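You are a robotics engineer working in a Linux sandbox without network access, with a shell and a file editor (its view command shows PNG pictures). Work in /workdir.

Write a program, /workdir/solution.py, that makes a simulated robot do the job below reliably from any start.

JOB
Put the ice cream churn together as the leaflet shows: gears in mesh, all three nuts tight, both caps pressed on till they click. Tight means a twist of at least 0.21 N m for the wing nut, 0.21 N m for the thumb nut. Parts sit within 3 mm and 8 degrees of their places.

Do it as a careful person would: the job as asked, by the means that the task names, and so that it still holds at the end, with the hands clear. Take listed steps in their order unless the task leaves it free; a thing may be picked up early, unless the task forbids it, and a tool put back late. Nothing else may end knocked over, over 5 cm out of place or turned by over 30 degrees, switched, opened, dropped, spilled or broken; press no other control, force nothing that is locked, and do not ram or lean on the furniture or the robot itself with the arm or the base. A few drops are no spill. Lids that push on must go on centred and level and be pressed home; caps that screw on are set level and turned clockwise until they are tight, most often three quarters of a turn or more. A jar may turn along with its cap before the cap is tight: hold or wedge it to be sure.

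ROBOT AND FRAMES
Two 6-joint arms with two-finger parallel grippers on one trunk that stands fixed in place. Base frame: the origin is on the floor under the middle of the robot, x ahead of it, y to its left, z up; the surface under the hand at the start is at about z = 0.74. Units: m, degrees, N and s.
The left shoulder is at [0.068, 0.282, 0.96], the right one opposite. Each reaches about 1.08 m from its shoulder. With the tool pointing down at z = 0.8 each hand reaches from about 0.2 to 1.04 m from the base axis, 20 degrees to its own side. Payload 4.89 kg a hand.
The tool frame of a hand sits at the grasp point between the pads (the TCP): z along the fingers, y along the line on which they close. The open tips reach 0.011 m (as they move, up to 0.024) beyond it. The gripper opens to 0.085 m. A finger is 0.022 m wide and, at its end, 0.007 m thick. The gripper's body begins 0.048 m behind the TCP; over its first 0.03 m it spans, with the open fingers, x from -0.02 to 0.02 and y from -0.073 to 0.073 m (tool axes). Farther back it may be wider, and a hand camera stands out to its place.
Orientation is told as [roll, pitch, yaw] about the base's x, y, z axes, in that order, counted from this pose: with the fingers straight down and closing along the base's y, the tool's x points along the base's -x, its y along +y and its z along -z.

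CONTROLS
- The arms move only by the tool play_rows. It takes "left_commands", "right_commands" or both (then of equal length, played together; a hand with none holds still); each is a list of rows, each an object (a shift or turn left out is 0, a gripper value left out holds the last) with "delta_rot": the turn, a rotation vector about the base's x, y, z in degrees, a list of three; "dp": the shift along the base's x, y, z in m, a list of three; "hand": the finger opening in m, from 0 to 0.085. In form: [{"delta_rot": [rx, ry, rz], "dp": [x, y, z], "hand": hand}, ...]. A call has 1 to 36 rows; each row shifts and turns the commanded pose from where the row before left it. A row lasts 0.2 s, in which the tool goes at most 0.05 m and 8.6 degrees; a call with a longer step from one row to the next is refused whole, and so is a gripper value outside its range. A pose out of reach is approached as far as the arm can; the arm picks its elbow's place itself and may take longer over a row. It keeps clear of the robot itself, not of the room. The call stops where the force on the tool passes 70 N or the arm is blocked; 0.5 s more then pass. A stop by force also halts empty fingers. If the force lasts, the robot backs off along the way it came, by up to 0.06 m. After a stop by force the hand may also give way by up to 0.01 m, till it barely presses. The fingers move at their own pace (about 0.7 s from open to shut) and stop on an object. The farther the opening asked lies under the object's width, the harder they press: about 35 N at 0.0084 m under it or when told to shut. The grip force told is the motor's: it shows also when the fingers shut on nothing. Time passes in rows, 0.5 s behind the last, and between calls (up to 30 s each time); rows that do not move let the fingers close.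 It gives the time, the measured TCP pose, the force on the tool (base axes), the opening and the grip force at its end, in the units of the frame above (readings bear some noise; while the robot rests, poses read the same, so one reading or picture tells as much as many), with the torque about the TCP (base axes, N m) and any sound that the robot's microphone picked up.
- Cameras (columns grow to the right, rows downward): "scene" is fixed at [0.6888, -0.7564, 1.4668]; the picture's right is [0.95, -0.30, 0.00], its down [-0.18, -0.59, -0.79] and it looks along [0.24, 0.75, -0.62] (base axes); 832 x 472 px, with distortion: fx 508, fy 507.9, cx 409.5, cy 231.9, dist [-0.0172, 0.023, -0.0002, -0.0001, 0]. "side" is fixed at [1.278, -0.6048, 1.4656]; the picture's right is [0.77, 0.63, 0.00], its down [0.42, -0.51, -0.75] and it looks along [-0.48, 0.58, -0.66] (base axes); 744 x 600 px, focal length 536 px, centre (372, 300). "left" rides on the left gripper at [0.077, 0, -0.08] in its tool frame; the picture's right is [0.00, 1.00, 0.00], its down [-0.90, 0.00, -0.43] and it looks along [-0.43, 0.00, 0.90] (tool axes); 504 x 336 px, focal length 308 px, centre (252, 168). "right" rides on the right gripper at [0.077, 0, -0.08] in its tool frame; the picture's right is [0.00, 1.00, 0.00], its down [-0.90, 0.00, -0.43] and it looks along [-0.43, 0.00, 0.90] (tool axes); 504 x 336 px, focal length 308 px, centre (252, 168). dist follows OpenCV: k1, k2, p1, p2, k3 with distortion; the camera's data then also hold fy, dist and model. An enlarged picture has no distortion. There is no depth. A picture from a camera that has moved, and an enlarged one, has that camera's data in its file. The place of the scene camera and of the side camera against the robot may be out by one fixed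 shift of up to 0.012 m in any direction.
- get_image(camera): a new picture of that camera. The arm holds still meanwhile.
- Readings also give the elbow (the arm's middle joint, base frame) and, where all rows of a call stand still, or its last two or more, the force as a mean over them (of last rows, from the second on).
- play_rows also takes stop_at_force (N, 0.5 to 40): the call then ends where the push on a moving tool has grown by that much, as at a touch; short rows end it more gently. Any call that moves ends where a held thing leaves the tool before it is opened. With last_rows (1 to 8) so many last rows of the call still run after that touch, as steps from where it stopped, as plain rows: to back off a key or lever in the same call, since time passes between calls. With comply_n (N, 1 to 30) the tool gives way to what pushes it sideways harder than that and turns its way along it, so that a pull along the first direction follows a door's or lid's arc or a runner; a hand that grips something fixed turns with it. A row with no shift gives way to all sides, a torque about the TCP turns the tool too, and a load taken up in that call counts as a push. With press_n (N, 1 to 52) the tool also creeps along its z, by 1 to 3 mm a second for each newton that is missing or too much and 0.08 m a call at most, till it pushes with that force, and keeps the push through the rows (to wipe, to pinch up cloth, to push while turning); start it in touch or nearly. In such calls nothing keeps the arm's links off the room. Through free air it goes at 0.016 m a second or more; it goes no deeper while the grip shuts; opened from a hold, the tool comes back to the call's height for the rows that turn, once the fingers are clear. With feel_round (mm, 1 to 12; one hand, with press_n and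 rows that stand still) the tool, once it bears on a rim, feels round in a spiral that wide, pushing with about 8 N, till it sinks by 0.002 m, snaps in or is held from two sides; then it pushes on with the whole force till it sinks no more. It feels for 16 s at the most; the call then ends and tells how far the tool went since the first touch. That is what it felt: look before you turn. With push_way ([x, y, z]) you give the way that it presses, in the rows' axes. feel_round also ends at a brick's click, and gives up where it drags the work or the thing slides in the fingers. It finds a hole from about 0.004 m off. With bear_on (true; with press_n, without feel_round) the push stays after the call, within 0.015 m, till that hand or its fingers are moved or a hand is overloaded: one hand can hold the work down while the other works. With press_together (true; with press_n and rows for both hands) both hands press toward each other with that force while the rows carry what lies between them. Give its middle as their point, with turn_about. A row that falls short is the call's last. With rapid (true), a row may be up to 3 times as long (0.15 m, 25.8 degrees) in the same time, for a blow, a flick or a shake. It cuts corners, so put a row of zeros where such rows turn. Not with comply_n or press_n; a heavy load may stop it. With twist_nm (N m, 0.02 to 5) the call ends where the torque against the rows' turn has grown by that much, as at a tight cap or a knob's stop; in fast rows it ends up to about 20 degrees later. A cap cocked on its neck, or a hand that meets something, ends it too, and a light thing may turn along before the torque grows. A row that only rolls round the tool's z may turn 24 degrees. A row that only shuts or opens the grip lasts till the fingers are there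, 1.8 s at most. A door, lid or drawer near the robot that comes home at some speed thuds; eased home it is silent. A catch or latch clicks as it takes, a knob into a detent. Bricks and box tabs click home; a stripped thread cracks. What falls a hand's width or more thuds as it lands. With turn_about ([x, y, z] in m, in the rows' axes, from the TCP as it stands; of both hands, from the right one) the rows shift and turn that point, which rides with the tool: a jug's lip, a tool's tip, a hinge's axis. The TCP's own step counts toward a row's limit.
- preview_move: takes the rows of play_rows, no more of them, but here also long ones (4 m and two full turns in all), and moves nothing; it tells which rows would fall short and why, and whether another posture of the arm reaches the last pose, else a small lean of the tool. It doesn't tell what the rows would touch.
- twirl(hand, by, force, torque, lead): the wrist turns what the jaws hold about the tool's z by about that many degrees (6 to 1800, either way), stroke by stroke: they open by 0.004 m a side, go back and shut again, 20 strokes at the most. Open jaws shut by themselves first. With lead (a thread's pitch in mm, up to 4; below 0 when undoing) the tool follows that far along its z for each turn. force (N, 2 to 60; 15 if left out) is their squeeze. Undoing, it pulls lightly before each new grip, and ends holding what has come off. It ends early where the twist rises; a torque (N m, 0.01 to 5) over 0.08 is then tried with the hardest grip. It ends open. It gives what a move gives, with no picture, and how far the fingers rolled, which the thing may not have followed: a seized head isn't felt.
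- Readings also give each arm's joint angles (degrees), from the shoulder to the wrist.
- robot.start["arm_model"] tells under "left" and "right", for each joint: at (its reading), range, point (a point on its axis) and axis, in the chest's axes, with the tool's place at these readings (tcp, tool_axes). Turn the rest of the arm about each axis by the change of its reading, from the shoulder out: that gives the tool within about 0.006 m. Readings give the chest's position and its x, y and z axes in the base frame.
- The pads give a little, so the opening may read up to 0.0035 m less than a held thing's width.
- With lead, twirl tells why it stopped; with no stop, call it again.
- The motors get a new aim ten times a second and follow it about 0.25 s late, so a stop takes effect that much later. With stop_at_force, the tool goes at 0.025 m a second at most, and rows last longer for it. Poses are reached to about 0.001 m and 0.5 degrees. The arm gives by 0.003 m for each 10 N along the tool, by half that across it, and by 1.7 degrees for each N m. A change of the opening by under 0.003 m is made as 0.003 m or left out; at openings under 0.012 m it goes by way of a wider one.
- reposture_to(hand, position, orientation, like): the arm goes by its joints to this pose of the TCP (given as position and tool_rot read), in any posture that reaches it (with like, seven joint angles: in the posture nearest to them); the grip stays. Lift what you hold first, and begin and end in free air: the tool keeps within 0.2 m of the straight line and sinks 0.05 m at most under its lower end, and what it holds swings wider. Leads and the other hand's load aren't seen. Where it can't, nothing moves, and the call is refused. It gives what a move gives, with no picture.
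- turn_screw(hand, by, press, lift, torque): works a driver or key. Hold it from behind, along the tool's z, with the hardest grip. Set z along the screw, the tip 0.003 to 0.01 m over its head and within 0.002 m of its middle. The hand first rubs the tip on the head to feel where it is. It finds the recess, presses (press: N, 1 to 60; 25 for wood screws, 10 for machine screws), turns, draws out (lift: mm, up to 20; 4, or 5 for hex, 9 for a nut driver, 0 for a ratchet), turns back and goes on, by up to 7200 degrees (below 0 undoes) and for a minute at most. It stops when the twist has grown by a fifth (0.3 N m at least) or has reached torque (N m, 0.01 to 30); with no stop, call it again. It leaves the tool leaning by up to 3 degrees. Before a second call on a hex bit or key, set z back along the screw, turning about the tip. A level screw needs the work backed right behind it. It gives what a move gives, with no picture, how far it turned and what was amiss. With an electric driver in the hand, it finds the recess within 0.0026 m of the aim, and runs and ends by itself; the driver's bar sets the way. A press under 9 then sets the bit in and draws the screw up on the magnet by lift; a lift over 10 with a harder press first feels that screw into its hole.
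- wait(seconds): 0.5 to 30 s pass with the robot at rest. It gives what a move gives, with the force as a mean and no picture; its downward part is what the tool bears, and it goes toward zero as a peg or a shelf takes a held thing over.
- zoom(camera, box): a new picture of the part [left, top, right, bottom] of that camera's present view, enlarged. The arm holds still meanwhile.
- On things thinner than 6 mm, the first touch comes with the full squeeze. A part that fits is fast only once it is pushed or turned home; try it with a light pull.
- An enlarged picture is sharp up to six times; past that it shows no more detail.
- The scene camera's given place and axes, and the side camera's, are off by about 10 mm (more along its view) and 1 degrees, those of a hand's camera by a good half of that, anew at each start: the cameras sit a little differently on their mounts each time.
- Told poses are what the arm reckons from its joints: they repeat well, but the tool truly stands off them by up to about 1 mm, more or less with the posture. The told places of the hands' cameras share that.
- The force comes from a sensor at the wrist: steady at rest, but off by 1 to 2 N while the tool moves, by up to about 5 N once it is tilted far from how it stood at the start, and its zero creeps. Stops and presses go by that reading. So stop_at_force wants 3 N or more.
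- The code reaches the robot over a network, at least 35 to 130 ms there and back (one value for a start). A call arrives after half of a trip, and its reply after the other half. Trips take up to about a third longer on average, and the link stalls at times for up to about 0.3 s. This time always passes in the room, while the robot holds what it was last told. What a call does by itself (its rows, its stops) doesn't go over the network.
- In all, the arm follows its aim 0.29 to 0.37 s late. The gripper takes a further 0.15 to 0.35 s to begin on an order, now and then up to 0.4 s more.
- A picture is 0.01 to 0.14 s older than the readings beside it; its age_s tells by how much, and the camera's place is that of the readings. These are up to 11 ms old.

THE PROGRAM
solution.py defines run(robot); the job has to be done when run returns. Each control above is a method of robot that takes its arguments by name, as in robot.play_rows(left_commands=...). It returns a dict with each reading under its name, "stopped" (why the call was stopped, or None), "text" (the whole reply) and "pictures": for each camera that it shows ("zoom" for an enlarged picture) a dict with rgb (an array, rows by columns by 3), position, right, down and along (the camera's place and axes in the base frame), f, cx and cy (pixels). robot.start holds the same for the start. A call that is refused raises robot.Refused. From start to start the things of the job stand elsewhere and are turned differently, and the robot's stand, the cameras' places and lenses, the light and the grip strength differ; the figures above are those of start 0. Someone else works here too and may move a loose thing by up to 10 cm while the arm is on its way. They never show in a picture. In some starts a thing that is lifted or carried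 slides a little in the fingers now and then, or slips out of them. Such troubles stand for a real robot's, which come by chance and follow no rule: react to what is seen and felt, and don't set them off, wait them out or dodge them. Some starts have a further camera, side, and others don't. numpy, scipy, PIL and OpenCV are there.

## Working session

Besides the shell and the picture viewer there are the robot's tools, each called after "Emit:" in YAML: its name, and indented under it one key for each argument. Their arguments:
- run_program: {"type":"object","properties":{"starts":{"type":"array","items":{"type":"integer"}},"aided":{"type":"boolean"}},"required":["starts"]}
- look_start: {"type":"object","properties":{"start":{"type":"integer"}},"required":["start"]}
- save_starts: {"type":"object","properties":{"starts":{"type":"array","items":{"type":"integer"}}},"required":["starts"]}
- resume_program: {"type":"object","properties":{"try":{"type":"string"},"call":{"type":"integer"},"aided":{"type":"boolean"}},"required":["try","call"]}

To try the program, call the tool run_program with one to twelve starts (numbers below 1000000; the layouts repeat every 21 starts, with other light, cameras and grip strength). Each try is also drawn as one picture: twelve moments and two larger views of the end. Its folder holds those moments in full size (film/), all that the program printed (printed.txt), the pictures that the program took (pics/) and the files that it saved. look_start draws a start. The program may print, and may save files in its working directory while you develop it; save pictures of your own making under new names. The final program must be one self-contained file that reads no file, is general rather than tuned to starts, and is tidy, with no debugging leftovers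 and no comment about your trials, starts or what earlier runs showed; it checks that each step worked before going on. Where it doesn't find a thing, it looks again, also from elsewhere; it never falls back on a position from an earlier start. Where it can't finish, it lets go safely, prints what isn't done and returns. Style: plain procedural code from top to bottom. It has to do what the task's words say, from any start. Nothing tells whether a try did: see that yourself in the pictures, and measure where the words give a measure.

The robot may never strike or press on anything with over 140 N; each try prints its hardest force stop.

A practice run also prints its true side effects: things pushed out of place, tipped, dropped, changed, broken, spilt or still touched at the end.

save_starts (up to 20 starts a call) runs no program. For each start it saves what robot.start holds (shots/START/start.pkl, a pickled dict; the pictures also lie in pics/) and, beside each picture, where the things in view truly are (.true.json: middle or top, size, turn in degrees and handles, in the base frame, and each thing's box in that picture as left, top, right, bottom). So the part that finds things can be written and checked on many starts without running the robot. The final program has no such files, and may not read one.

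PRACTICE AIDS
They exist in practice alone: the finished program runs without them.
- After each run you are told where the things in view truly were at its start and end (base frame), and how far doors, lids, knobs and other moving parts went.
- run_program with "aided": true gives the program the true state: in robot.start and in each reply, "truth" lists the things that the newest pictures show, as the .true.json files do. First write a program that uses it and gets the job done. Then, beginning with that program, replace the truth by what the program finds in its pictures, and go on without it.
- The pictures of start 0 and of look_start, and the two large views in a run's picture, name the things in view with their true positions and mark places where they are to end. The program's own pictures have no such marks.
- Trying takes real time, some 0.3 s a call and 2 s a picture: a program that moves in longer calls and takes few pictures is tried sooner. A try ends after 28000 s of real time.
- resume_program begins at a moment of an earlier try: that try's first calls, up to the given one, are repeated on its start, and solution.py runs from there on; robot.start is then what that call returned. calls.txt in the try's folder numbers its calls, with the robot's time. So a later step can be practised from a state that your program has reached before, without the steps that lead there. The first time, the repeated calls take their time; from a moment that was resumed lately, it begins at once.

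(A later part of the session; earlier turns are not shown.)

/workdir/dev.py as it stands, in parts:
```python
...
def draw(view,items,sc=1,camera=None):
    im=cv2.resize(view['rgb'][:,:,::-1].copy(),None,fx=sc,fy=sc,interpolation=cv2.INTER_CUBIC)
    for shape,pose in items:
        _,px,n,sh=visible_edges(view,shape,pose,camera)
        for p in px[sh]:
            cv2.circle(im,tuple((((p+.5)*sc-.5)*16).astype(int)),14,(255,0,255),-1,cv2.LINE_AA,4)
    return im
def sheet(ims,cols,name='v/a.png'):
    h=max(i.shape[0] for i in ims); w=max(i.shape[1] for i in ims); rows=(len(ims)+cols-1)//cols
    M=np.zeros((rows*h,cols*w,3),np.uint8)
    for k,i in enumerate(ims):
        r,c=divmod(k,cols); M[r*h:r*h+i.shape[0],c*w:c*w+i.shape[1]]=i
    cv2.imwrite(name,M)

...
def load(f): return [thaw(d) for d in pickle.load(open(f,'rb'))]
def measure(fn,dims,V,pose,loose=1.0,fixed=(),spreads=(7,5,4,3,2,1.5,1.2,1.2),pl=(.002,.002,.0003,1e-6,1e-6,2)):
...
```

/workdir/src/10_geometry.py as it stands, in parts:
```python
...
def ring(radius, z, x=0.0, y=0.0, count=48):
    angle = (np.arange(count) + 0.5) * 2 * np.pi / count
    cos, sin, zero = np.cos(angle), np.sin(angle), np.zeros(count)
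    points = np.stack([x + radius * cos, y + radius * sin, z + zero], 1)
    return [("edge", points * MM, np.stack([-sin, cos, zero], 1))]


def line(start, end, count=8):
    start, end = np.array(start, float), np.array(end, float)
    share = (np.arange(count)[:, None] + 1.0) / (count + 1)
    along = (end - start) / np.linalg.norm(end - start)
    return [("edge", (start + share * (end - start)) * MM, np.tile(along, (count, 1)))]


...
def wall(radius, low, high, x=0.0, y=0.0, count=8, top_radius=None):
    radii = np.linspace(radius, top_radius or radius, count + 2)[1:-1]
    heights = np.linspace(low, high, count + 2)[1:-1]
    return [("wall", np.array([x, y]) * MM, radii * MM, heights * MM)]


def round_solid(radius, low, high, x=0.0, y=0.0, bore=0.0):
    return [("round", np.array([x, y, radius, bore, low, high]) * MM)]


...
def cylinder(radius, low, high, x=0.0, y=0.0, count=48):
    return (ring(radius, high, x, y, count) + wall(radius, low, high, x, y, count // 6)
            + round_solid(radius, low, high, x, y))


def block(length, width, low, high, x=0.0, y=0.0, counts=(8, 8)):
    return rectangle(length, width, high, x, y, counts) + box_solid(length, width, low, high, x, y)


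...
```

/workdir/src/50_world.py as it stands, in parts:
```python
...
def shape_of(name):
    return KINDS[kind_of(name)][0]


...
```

View /workdir/v/a.png

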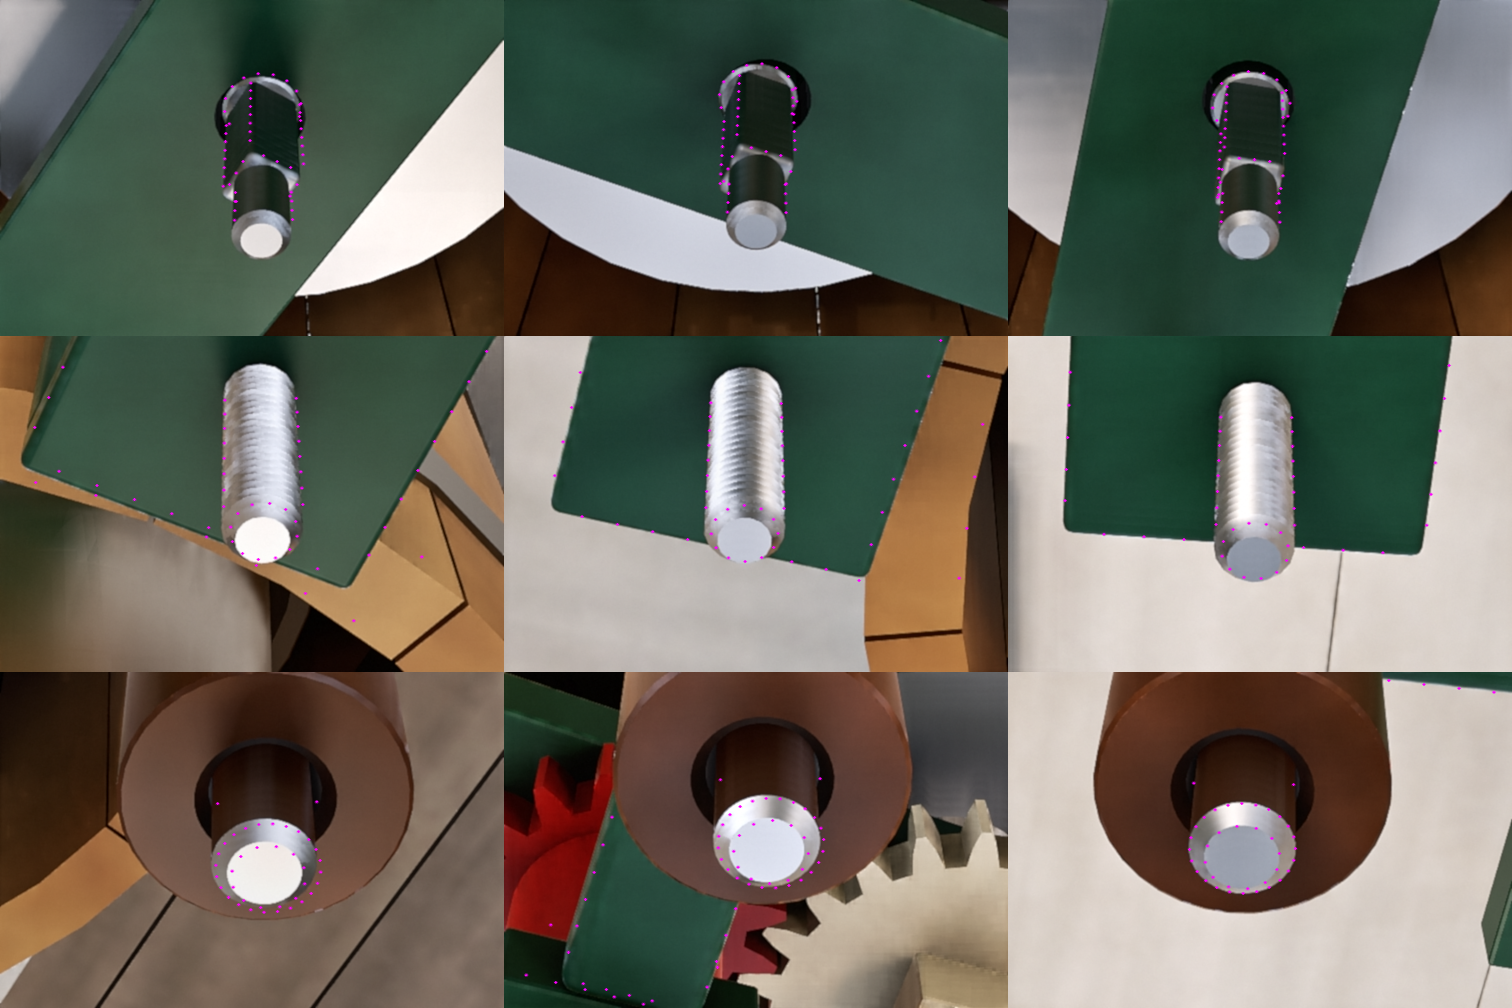

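```bash
cd /workdir && cat > m3.py <<'EOF'
exec(open('dev.py').read())
D=load('runs/028_start0/views.pkl')
def pin(radius, low, high, chamfer, x=0.0):
    return (wall(radius, low, high - chamfer, x, count=10) + ring(radius, high - chamfer, x, count=20) + ring(radius - chamfer, high, x, count=24)
            + round_solid(radius, low, high - chamfer, x) + round_solid(radius - chamfer, low, high, x))
ims=[]
def job(call,tag,fn,dims,sl=slice(0,3),**k):
    V=[d for d in D if d['call']==call and d['tag']==tag][sl]
    for d in V: d['screens']=[(shape_of(n),p) for n,p in d['parts'].items() if n!=d['name']]
    d,sh,Ps,P=measure(fn,dims,V,V[0]['pose'],**k); print('   offs',[((p-P)[:2,3]*1e3).round(2) for p in Ps])
    ims.extend(draw(v,[(sh,p)],.8) for v,p in list(zip(V,Ps))[:3])
def vert(w,a,b): return [item for x in (w/2, -w/2) for y in (w/2, -w/2) for item in line((x, y, a), (x, y, b), 8)]
job(553,'settle dasher',lambda r,top,c,w,sq,sh: pin(r,sq,top,c)+block(w,w,sh,sq,counts=(4,4))+vert(w,sh,sq)+cylinder(5,100,sh,count=24),dict(r=3.2,top=171,c=1,w=6.8,sq=161,sh=143),fixed=('sh',),pl=(.002,.002,.001,1e-6,1e-6,4))
job(292,'settle tub',lambda r,top,c,L,W,x0: pin(r,150,top,c,110)+block(L,W,144,150,x0),dict(r=3,top=172,c=1,L=29,W=32,x0=109.7),pl=(.002,.002,.001,1e-6,1e-6,1))
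job(830,'settle crank',lambda r,top,c,w,h: pin(r,9,top,c,66)+block(61,w,0,h,45.3),dict(r=4,top=56,c=1.2,w=15.7,h=9),fixed=('h',),pl=(.002,.002,.001,1e-6,1e-6,1))
job(586,'settle frame',lambda r,top,c,w: pin(r,10,top,c,50)+block(252,w,0,10,counts=(80,10)),dict(r=5,top=42,c=1.2,w=40),pl=(.002,.002,.001,1e-6,1e-6,1))
job(661,'settle small gear',lambda r,top,c,w,h,R: pin(r,h,top,c)+block(w,w,36.3,h)+cylinder(R,8.3,36.3),dict(r=3,top=57,c=1,w=16.6,h=44.7,R=13.7),pl=(.002,.002,.001,1e-6,1e-6,3))
sheet(ims,3)
EOF
python3 m3.py
```

```text
{'r': 3.24, 'top': 171.34, 'c': 1.01, 'w': 6.72, 'sq': 160.6, 'sh': 143.0} pose [717.9   9.1 757.5] -85.3 sup 0.86
   offs [array([0.15, 0.19]), array([-0.04, -0.16]), array([-0.11, -0.03])]
{'r': 3.04, 'top': 172.73, 'c': 1.02, 'L': 29.32, 'W': 31.87, 'x0': 109.28} pose [719.2   9.7 740.3] -90.1 sup 0.75
   offs [array([0.11, 0.09]), array([-0.07, -0.04]), array([-0.04, -0.05])]
{'r': 4.03, 'top': 56.13, 'c': 1.21, 'w': 15.89, 'h': 9.0} pose [717.5 -41.1 936.8] -176.2 sup 0.89
   offs [array([0.04, 0.22]), array([-0.1 , -0.23]), array([0.06, 0.01])]
{'r': 5.08, 'top': 42.36, 'c': 1.04, 'w': 39.91} pose [717.7   9.2 890.3] -90.4 sup 0.86
   offs [array([0.18, 0.11]), array([ 0.02, -0.1 ]), array([-0.2 , -0.01])]
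{'r': 3.08, 'top': 57.11, 'c': 1.03, 'w': 16.68, 'h': 44.62, 'R': 13.64} pose [717.3 -40.7 900.4] 4.7 sup 0.74
   offs [array([0.1 , 0.04]), array([-0.01, -0.  ]), array([-0.1 , -0.04])]
```

View /workdir/v/a.png

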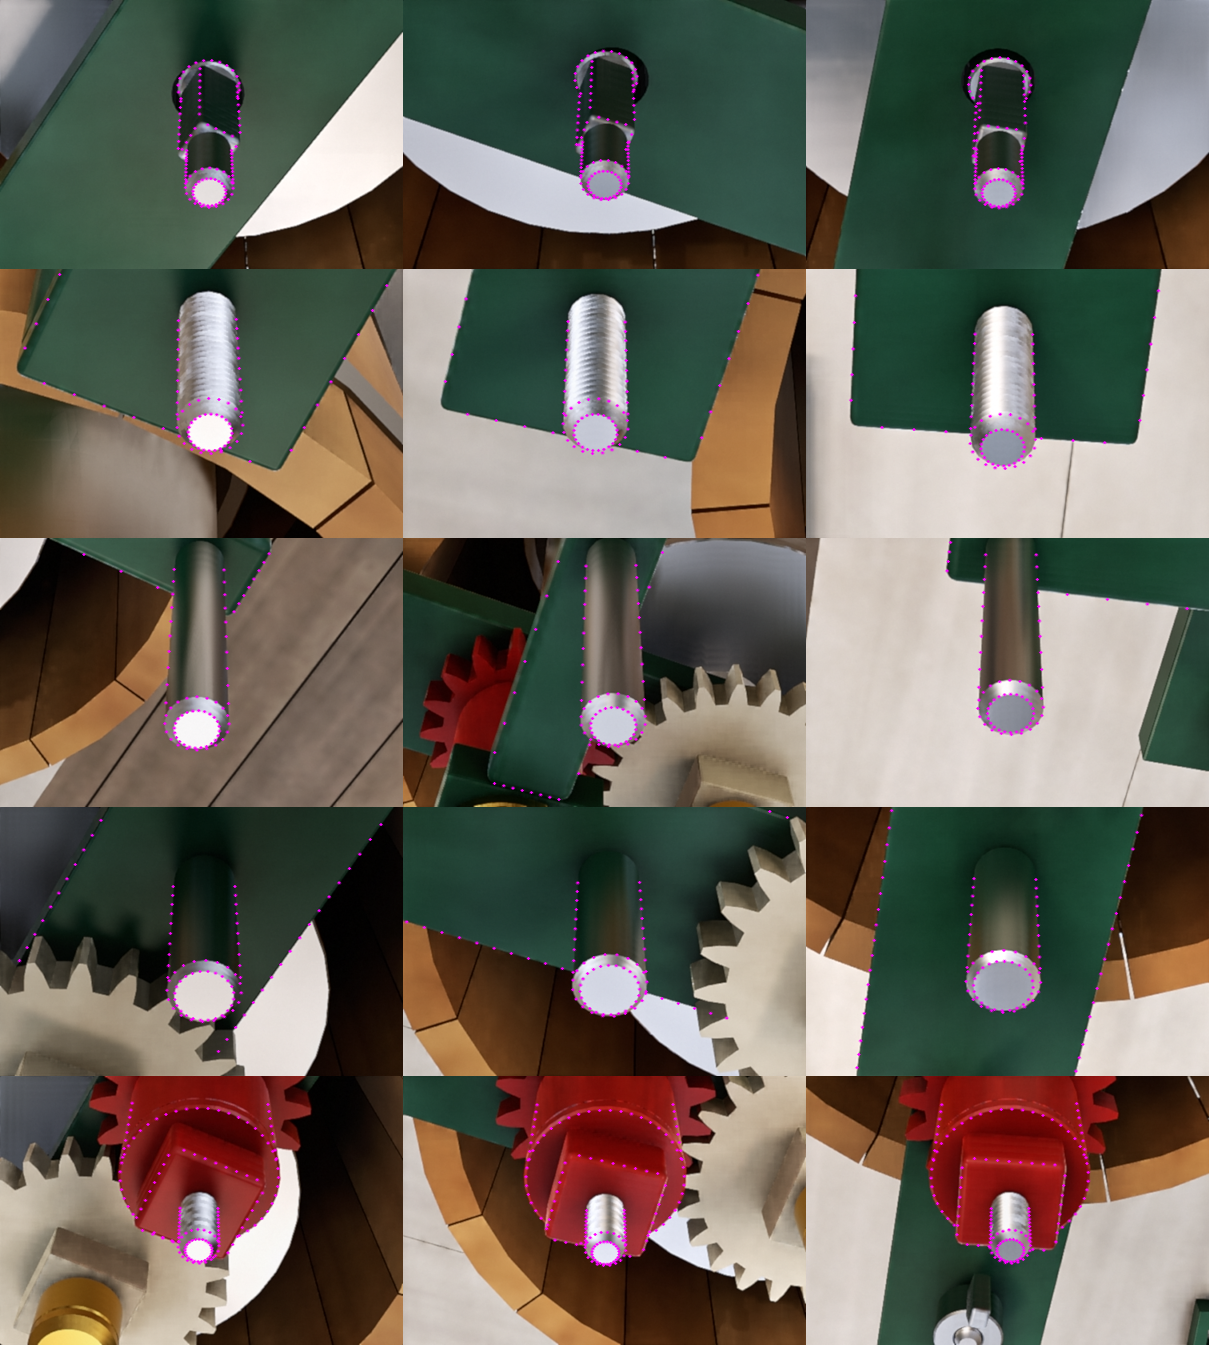

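```bash
cd /workdir; ls; wc -l src/*.py dbg.py e.py; cat mk.sh; cat e.py; cat dbg.py
```

```text
X0.pkl
XS.pkl
__pycache__
a.txt
cal0.py
cal1.py
col.py
dbg.py
dev.py
e.py
exp.py
geo0.pkl
geo1.pkl
m3.py
meas1.py
meas2.py
mk.sh
mont.py
pics
runs
see.py
shots
solution.py
src
src_old
start0
summ.py
summ2.py
summ3.py
t1.py
t2.py
t3.py
t4.py
t5.py
t6.py
v
xl.py
xlib.py
  225 src/10_geometry.py
  130 src/20_shapes.py
  194 src/30_fit.py
  103 src/35_detect.py
  174 src/40_motion.py
  111 src/50_world.py
  172 src/60_look.py
  158 src/70_handle.py
  230 src/80_steps.py
   69 dbg.py
    9 e.py
 1575 total
#!/bin/bash
# usage: mk.sh exp.py [state.pkl] -> dev solution
cd /workdir; cat src/*.py dbg.py "$1" > solution.py
if [ -n "$2" ]; then python3 -c "
import sys,base64,zlib,pickle
b=open('$2','rb').read(); open('solution.py','a').write('\nSTATE=%r\n'%base64.b64encode(zlib.compress(b))); print('resume at call',pickle.loads(b)[0])"; fi
python3 -m py_compile solution.py
def run(robot):
    wake(robot)
    try:
        if not STATE:
            get_bearings(); checkpoint('found'); make_room(); checkpoint('room')
        for name in SEATS:
            if name not in now['fitted']: fit(name)
    except Trouble as e: print('TROUBLE',e)
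    finally: dump()


# ======== development helpers
import pickle, time, base64, zlib
np.set_printoptions(suppress=True,linewidth=200,precision=4)
VIEWS=[]; TRACE=False; LAST=['left']; STATE=None; T0=time.time()
class Counted:
    def __init__(s,r,n=0): s.r=r; s.n=n; s.start=r.start; s.Refused=r.Refused; s.truth=r.start.get('truth')
    def __getattr__(s,k):
        f=getattr(s.r,k)
        def call(**a):
            s.n+=1; r=f(**a)
            if r.get('truth'): s.truth=r['truth']
            if k not in('zoom','get_image'):
                h=a.get('hand') or ('left' if 'left_commands' in a else 'right' if 'right_commands' in a else LAST[0]); LAST[0]=h
                news=[l for l in extra(r) if l!=r['stopped']]
                if news: print(f'  #{s.n} NEWS',k,news)
                opts={x:y for x,y in a.items() if not x.endswith('commands')}
                if r.get('stopped') or TRACE or set(opts)-{'stop_at_force','twist_nm'}: print(f'  #{s.n}',k[:5],opts,line_of(r,h))
            return r
        return call
def line_of(r,h):
    return ' '.join(map(str,[h[0],r.get('t'),r[h+'_position'],r[h+'_tool_rot'],'F',r[h+'_contact_force'],'T',r[h+'_ft_torque'],'op',r[h+'_opening'],r[h+'_gripper_force'],(r['stopped'] or '').split('hand): ')[-1][:90 if 'changed by as much' not in (r['stopped'] or '') else 9]]))
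def keep(tag,hand,v,**k):
    d={a:b for a,b in v.items() if a not in ('image','maps','screens','fingers')}
    d.update(screens=[],tag=tag,hand=hand,tools=dict(now['tool']),openings=dict(now['opening']),parts=scenery(),held=dict(now['held']),call=now['robot'].n,**k); VIEWS.append(d); return v
def dump(): pickle.dump(VIEWS,open('views.pkl','wb'))
def extra(r):
    return [l for l in r['text'].split('\n') if not l.startswith(('t:','left_','right_','chest','left joints','right joints'))]
def brief(h,tag=''): print(tag,line_of(now['reply'],h))
def show(P,ref=None):
    if ref is not None: P=inverse(ref)@P
    l=np.cross(UP,P[:3,2]); return f'{(P[:3,3]*1e3).round(1)} yaw {yaw_of(P):.1f} lean {np.degrees(l[:2]).round(1)}'
def checkpoint(tag):
    print('CHECK',tag,'call',now['robot'].n,'t',now['reply'].get('t'),f'real {time.time()-T0:.0f}')
    st={k:v for k,v in now.items() if k not in('robot','reply')}; st['views']=[]
    pickle.dump((now['robot'].n,st),open(f'state_{tag.replace(" ","_")}.pkl','wb'))
def tr(*names):
    r=now['robot'].get_image(camera='scene')
    for t in r.get('truth',[]):
        if t['name'] in names: print('   truth',t['name'],t['centre'],t['foot_top_z'],t['tilt'],t['yaw'])
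_wake=wake
def wake(robot):
    if STATE:
        n,st=pickle.loads(zlib.decompress(base64.b64decode(STATE))); now.clear(); now.update(st); now['robot']=Counted(robot,n); now['reply']=robot.start
    else: _wake(Counted(robot))
def near_hand(v): return min(SIDE,key=lambda h:gap(now['tool'][h][:3,3],v['camera'][:3,3]))
_settle=settle
def settle(views,name,half,*a,**k):
    p,s=_settle(views,name,half,*a,**k); print(f'  #{now["robot"].n} settle{len(views)} {name} {s:.2f}',show(p),'moved',((p-pose_of(name))[:3,3]*1e3).round(1),round(wrap(yaw_of(p)-yaw_of(pose_of(name))),1))
    for v in views: keep('settle '+name,near_hand(v),v,name=name,pose=p)
    return p,s
_slide=slide
def slide(hand,view,*a):
    v,s=_slide(hand,view,*a); name=now['held'][hand][0]
    print(f'  #{now["robot"].n} slide {name} {s:.2f}',(v[:3]*1e3).round(2),v[3:].round(2),'op',now['opening'][hand]); keep('slide '+name,hand,view,name=name,pose=now['tool'][hand]@slid(hand,v))
    return v,s
_lower=lower
def lower(hand,goal,depth):
    _lower(hand,goal,depth); print('  lowered',now['held'][hand][0],show(pose_of(now['held'][hand][0]),goal),'tilt',round(180-lean_of(now['tool'][hand])))
_spot=spot
def spot(name,*a):
    r=_spot(name,*a); print('  spot',name,len(a),[(round(s,2),*(p[:2,3]*1e3).round().astype(int).tolist(),round(yaw_of(p))) for s,p in r[:2]]); return r
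_calibrate=calibrate
def calibrate(h):
    _calibrate(h); print('  calib',h,show(now['correction'][h]),'table',round(now['table'][h]*1e3,2),'seen',round(now['parts']['frame'][2,3]*1e3,2))
_fit=fit
def fit(name):
    _fit(name); print('  fitted',name,show(pose_of(name),pose_of('tub'))); checkpoint(name)
```

```bash
cd /workdir; cat src/00*.py 2>/dev/null; cat src/10_geometry.py src/20_shapes.py
```

```text
import cv2
import numpy as np
from scipy.optimize import least_squares
from scipy.spatial.transform import Rotation

MM = 0.001
UP = np.array([0.0, 0.0, 1.0])


# ---------------------------------------------------------------- poses (4 x 4 matrices, base frame)

def frame(position=(0, 0, 0), turn=(0, 0, 0)):
    """A pose from a position and a rotation vector in degrees."""
    pose = np.eye(4)
    pose[:3, :3] = Rotation.from_rotvec(np.array(turn, float), degrees=True).as_matrix()
    pose[:3, 3] = position
    return pose


def upright(x, y, z, yaw=0.0):
    return frame((x, y, z), (0, 0, yaw))


def inverse(pose):
    return np.linalg.inv(pose)


def apply(pose, points):
    return np.asarray(points, float) @ pose[:3, :3].T + pose[:3, 3]


def shifted(pose, shift):
    return frame(shift) @ pose


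def turned(pose, turn, about=None):
    """The pose turned by a rotation vector in base axes, about a point (its own origin if left out)."""
    about = pose[:3, 3] if about is None else np.asarray(about, float)
    return frame(about) @ frame(turn=turn) @ frame(-about) @ pose


def turn_between(first, second):
    return Rotation.from_matrix(second[:3, :3] @ first[:3, :3].T).as_rotvec(degrees=True)


def yaw_of(pose):
    return np.degrees(np.arctan2(pose[1, 0], pose[0, 0]))


def lean_of(pose):
    return np.degrees(np.arccos(np.clip(pose[2, 2], -1, 1)))


def wrap(angle, period=360.0):
    return (angle + period / 2) % period - period / 2


def heading(angle):
    return np.array([np.cos(np.radians(angle)), np.sin(np.radians(angle)), 0.0])


def bearing(vector):
    return np.degrees(np.arctan2(vector[1], vector[0]))


def gap(first, second):
    """The level distance between two points."""
    return float(np.hypot(first[0] - second[0], first[1] - second[1]))


# ---------------------------------------------------------------- shapes (given in mm, z up from the foot)
# A shape is a list of items: edges that show in a picture, round walls that show as
# silhouettes, and solids that hide what lies behind them.

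def ring(radius, z, x=0.0, y=0.0, count=48):
    angle = (np.arange(count) + 0.5) * 2 * np.pi / count
    cos, sin, zero = np.cos(angle), np.sin(angle), np.zeros(count)
    points = np.stack([x + radius * cos, y + radius * sin, z + zero], 1)
    return [("edge", points * MM, np.stack([-sin, cos, zero], 1))]


def line(start, end, count=8):
    start, end = np.array(start, float), np.array(end, float)
    share = (np.arange(count)[:, None] + 1.0) / (count + 1)
    along = (end - start) / np.linalg.norm(end - start)
    return [("edge", (start + share * (end - start)) * MM, np.tile(along, (count, 1)))]


def rectangle(length, width, z, x=0.0, y=0.0, counts=(8, 8)):
    corners = [(x + a * length / 2, y + b * width / 2, z) for a, b in ((1, 1), (-1, 1), (-1, -1), (1, -1))]
    return [item for i in range(4) for item in line(corners[i], corners[(i + 1) % 4], counts[i % 2])]


def polygon(radius, z, sides, count):
    corners = [radius * heading(360.0 * i / sides) + z * UP for i in range(sides + 1)]
    return [item for i in range(sides) for item in line(corners[i], corners[i + 1], count)]


def wall(radius, low, high, x=0.0, y=0.0, count=8, top_radius=None):
    radii = np.linspace(radius, top_radius or radius, count + 2)[1:-1]
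    heights = np.linspace(low, high, count + 2)[1:-1]
    return [("wall", np.array([x, y]) * MM, radii * MM, heights * MM)]


def round_solid(radius, low, high, x=0.0, y=0.0, bore=0.0):
    return [("round", np.array([x, y, radius, bore, low, high]) * MM)]


def box_solid(length, width, low, high, x=0.0, y=0.0):
    return [("box", np.array([x - length / 2, y - width / 2, low]) * MM,
             np.array([x + length / 2, y + width / 2, high]) * MM)]


def cylinder(radius, low, high, x=0.0, y=0.0, count=48):
    return (ring(radius, high, x, y, count) + wall(radius, low, high, x, y, count // 6)
            + round_solid(radius, low, high, x, y))


def block(length, width, low, high, x=0.0, y=0.0, counts=(8, 8)):
    return rectangle(length, width, high, x, y, counts) + box_solid(length, width, low, high, x, y)


def teeth(count, root, tip, z, root_width, tip_width):
    """The flanks and gaps of a gear's top face; one tooth points along x."""
    items = []
    for i in range(count):
        place = frame(turn=(0, 0, 360.0 * i / count))
        for side in (1, -1):
            items += line(*apply(place, [(root, side * root_width / 2, z), (tip, side * tip_width / 2, z)]), 3)
    return items


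def patch(colour, points):
    return [("patch", np.array(points, float) * MM, colour)]


def dots(radius, z, x=0.0, y=0.0, count=8):
    return ring(radius, z, x, y, count)[0][1] / MM


def hidden(shape, points, eye):
    """Which points (shape's frame) the shape's solids hide from the eye."""
    ray = eye - points
    ray[np.abs(ray) < 1e-9] = 1e-9
    result = np.zeros(len(points), bool)
    slack = 0.3 * MM
    for item in shape:
        if item[0] == "box":
            a, b = (item[1] + slack - points) / ray, (item[2] - slack - points) / ray
            result |= np.maximum(np.minimum(a, b).max(1), 0) < np.minimum(np.maximum(a, b).min(1), 1)
        elif item[0] == "round":
            x, y, radius, bore, low, high = item[1]
            a, b = (low + slack - points[:, 2]) / ray[:, 2], (high - slack - points[:, 2]) / ray[:, 2]
            first, last = np.maximum(np.minimum(a, b), 0), np.minimum(np.maximum(a, b), 1)
            offset, level = points[:, :2] - (x, y), ray[:, :2]
            nearest = np.clip(-(offset * level).sum(1) / (level ** 2).sum(1), first, last)
            reach = [np.linalg.norm(offset + share[:, None] * level, axis=1) for share in (nearest, first, last)]
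            outside_bore = np.maximum(reach[1], reach[2]) > bore + slack if bore else True
            result |= (first < last) & (reach[0] < radius - slack) & outside_bore
    return result


def outline(shape, eye):
    """Points and tangents of the shape's edges and silhouettes, for an eye in the shape's frame."""
    points, tangents = [], []
    for item in shape:
        if item[0] == "edge":
            points.append(item[1])
            tangents.append(item[2])
        elif item[0] == "wall":
            _, centre, radii, heights = item
            to_eye = eye[:2] - centre
            slope = (radii[-1] - radii[0]) / (heights[-1] - heights[0])
            at_eye = radii[0] + slope * (eye[2] - heights[0])
            spread = np.arccos(np.clip(at_eye / np.linalg.norm(to_eye), -1, 1))
            for angle in np.arctan2(to_eye[1], to_eye[0]) + np.array([spread, -spread]):
                out = np.array([np.cos(angle), np.sin(angle)])
                points.append(np.column_stack([centre + radii[:, None] * out, heights]))
                tangents.append(np.tile([*(slope * out), 1.0], (len(radii), 1)))
    return np.vstack(points), np.vstack(tangents)


def corners_of(box, margin=0.0):
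    return np.stack(np.meshgrid(*zip(box[1] - margin, box[2] + margin)), -1).reshape(-1, 3)


def extent_of(shape):
    """How far the shape reaches from its own axis."""
    return np.linalg.norm(outline(shape, np.ones(3))[0][:, :2], axis=1).max()


def depth_outside(shape, points):
    """How far the points (shape's frame) lie outside the shape's solids; below zero inside."""
    result = np.full(len(points), np.inf)
    for item in shape:
        if item[0] == "box":
            beyond = np.maximum(item[1] - points, points - item[2])
        elif item[0] == "round":
            x, y, radius, bore, low, high = item[1]
            out = np.hypot(points[:, 0] - x, points[:, 1] - y)
            beyond = np.column_stack([np.maximum(out - radius, bore - out if bore else -1.0),
                                      np.maximum(low - points[:, 2], points[:, 2] - high)])
        else:
            continue
        result = np.minimum(result, np.linalg.norm(np.maximum(beyond, 0), axis=1) + np.minimum(beyond.max(1), 0))
    return result


def skin(shape, spacing):
    """Points spread over the shape's solids."""
    def spread(low, high):
        return np.linspace(low, high, int(np.ceil((high - low) / spacing)) + 1)

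    points = []
    for item in shape:
        if item[0] == "box":
            grid = np.stack(np.meshgrid(*map(spread, item[1], item[2])), -1).reshape(-1, 3)
            points.append(grid[((grid == item[1]) | (grid == item[2])).any(1)])
        elif item[0] == "round":
            x, y, radius, bore, low, high = item[1]
            for r in spread(bore, radius):
                angles = np.linspace(0, 2 * np.pi, int(2 * np.pi * r / spacing) + 4, endpoint=False)
                for z in spread(low, high) if r in (radius, bore) else (high,):
                    points.append(np.column_stack([x + r * np.cos(angles), y + r * np.sin(angles), z + 0 * angles]))
    return np.vstack(points)


# ---------------------------------------------------------------- the parts of the churn

def tub_shape():
    shape = (polygon(96.2, 135, 18, 4) + polygon(86, 135, 18, 4) + round_solid(94, 110, 135, bore=85)
             + round_solid(89, 55, 110, bore=81) + round_solid(83, 0, 55, bore=76) + round_solid(80, 0, 12)
             + patch("wood", dots(91, 135, count=18)) + patch("wood", dots(80, 100, count=9)))
    for side in (1, -1):
        x = 110.0 * side
        shape += (block(29, 32, 144, 150, x - 0.3 * side) + box_solid(6, 32, 95, 144, 95.5 * side)
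                  + wall(3, 150, 171, x) + ring(2.5, 172, x, count=12) + round_solid(3, 150, 172, x)
                  + patch("green", dots(10, 150, x, count=6)))
    return shape


def can_shape():
    return (ring(44.8, 118, count=96) + ring(48, 118) + ring(48, 0) + wall(48, 0, 118, count=12)
            + round_solid(48, 0, 118, bore=45) + round_solid(48, 0, 4)
            + ring(12.5, 15, count=24) + ring(8.3, 15, count=24)
            + patch("dark", dots(45, 105, count=12)) + patch("pale", dots(46.5, 118, count=12)))


def dasher_shape():
    shape = (wall(5, 18.5, 67) + wall(5, 79.5, 143, count=16) + ring(5, 143, count=16) + round_solid(5, 0, 143)
             + block(7, 7, 143, 161, counts=(3, 3)) + wall(3.2, 161, 170, count=4) + ring(2.5, 170.5, count=12)
             + round_solid(3.2, 161, 171) + patch("steel", [(0, 0, z) for z in (100, 120, 140, 160)]))
    shape += [item for x in (3.5, -3.5) for y in (3.5, -3.5) for item in line((x, y, 143), (x, y, 161), 8)]
    for low, high in ((9, 18.5), (67.5, 79.5)):
        shape += block(83.8, 15.9, low, high, counts=(16, 5)) + rectangle(83.8, 15.9, low, counts=(8, 3))
        shape += patch("steel", [(x, 0, high) for x in (-20, -12, 12, 20)])
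        for x in (32, -32):
            shape += rectangle(14.6, 6.6, high, x, counts=(5, 3))
    return shape


def slat_shape():
    return (block(13.7, 5.7, 0, 90, counts=(8, 4)) + patch("wood", [(0, 0, z) for z in (30, 50, 70, 90)])
            + [item for x in (6.9, -6.9) for y in (2.9, -2.9) for item in line((x, y, 18), (x, y, 90), 10)])


def stand_shape():
    return (block(110, 120, 0, 24, counts=(16, 16)) + rectangle(110, 120, 0)
            + patch("wood", [(x, y, 24) for x in (-48, 0, 48) for y in (-53, -10, 53)])
            + [item for x in (25, -25) for item in rectangle(16, 8, 24, x, -30, (4, 3))])


def lid_shape():
    return (ring(51, 9.5, count=72) + round_solid(51, 6, 9.5) + round_solid(44, 0, 6) + cylinder(13.8, 9.5, 23.7)
            + ring(5.7, 23.7, count=32) + patch("dark", dots(2.5, 23.7, count=4))
            + patch("pale", dots(40, 9.5)) + patch("pale", dots(10, 23.7, count=4)))


def frame_shape():
    return (block(252, 40, 0, 10, counts=(40, 10)) + ring(5.5, 10, count=24)
            + ring(3.5, 10, 110, count=16) + ring(3.5, 10, -110, count=16) + cylinder(5, 10, 41, 50, count=24)
            + patch("green", [(x, y, 10) for x in range(-120, 121, 30) for y in (-14, 14)]))


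def wing_nut_shape():
    shape = (cylinder(8, 0, 9.4, count=32) + ring(8, 0, count=24) + ring(3.35, 9.4, count=24)
             + patch("dark", dots(1.2, 9.4, count=3)) + patch("steel", [(0, 6, 9.4), (0, -6, 9.4)]))
    for side in (1, -1):
        shape += (rectangle(5, 3.7, 18.6, 13.4 * side, counts=(4, 3)) + box_solid(5, 4, 7, 18.6, 13.5 * side)
                  + box_solid(4, 4, 3, 13, 9 * side) + patch("steel", [(13 * side, 0, 17), (10 * side, 0, 12)]))
        for y in (1.9, -1.9):
            shape += line((6 * side, y, 9.4), (11 * side, y, 18.6), 4) + line((16 * side, y, 8), (16 * side, y, 18.6), 4)
    return shape


def small_gear_shape():
    return (teeth(16, 17.5, 22.4, 8.3, 4.5, 1.45) + round_solid(17, 0, 8.3) + cylinder(13.7, 8.3, 36.3)
            + block(16.6, 16.6, 36.3, 44.7) + wall(3, 44.7, 56, count=6) + ring(2, 57, count=12)
            + round_solid(3, 44.7, 57) + patch("red", dots(17, 8.3)) + patch("red", dots(11, 36.3)))


def large_gear_shape():
    return (teeth(24, 27.5, 32.5, 8.6, 4.6, 1.55) + round_solid(27, 0, 8.6) + block(22, 22, 8.6, 18.4)
            + rectangle(7.4, 7.4, 18.4, counts=(6, 6)) + patch("cream", dots(22, 8.6)) + patch("dark", dots(1, 18.4, count=2)))


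def crank_shape():
    return (block(29.7, 29.7, 0, 10) + rectangle(29.7, 29.7, 0, counts=(5, 5)) + rectangle(17.7, 17.7, 10)
            + block(61, 15.7, 0, 9, 45.3, counts=(16, 5)) + cylinder(4, 9, 54.8, 66, count=24) + ring(2.8, 56, 66, count=12)
            + patch("green", [(12, 12, 10), (12, -12, 10), (-12, 12, 10), (-12, -12, 10), (-12, 0, 10)])
            + patch("green", [(x, 0, 9) for x in (22, 34, 46, 56, 73)]))


def cap_shape(colour):
    return (cylinder(8.9, 0, 11.8) + ring(8.9, 0) + ring(7, 13.9) + round_solid(7, 11.8, 13.9)
            + patch(colour, dots(5, 13.9)))


def thumb_nut_shape():
    return (ring(13.7, 0, count=72) + round_solid(13.7, 0, 2) + ring(13.1, 14.8, count=29) + round_solid(13, 2, 14.8)
            + ring(3.65, 14.8, count=32) + patch("black", dots(9.5, 15)))


def grip_shape():
    return (cylinder(11.85, 0, 36) + ring(11.85, 0) + ring(5.7, 36, count=24) + ring(4.5, 35, count=16)
            + patch("brown", dots(9, 36)) + patch("brown", [(0, 0, 8), (0, 0, 16)]) + patch("dark", dots(1.5, 35, count=2)))


def tip_reach(opening):
    """How far the finger tips stand beyond the TCP."""
    return 0.024 - 0.057 + np.sqrt(0.057 ** 2 - (opening / 2 - 0.0063) ** 2)


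def gripper_shape(opening):
    """Fingers, linkage, body and camera, in the tool's frame."""
    half, tip = opening / MM / 2, tip_reach(opening) / MM
    shape = (box_solid(40, 80, -100, -48) + round_solid(40, -280, -95) + box_solid(36, 30, -120, -84, 80)
             + box_solid(26, 38, -126, -84, -45))
    for side in (1, -1):
        shape += (box_solid(22, 7, tip - 37.5, tip, 0, side * (half + 3.5))
                  + box_solid(15, 13, tip - 43, tip - 7, 0, side * (half + 6.5))
                  + box_solid(36, 33, tip - 62, tip - 43, 0, side * (half + 16.5))
                  + box_solid(28, 30, tip - 108, tip - 62, 0, side * (49 + 0.3 * half)))
    return shape


# kind: its shape and the angle after which it looks the same (0: round)
KINDS = {
    "tub": (tub_shape(), 180), "can": (can_shape(), 0), "stand": (stand_shape(), 360),
    "dasher": (dasher_shape(), 180), "slat": (slat_shape(), 180), "lid": (lid_shape(), 0),
    "frame": (frame_shape(), 360), "wing nut": (wing_nut_shape(), 180), "large gear": (large_gear_shape(), 90),
    "small gear": (small_gear_shape(), 90), "crank": (crank_shape(), 360), "shaft cap": (cap_shape("gold"), 0),
    "thumb nut": (thumb_nut_shape(), 0), "grip": (grip_shape(), 0), "grip cap": (cap_shape("red"), 0),
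    "gripper": (gripper_shape(0.008), 360),
}
```

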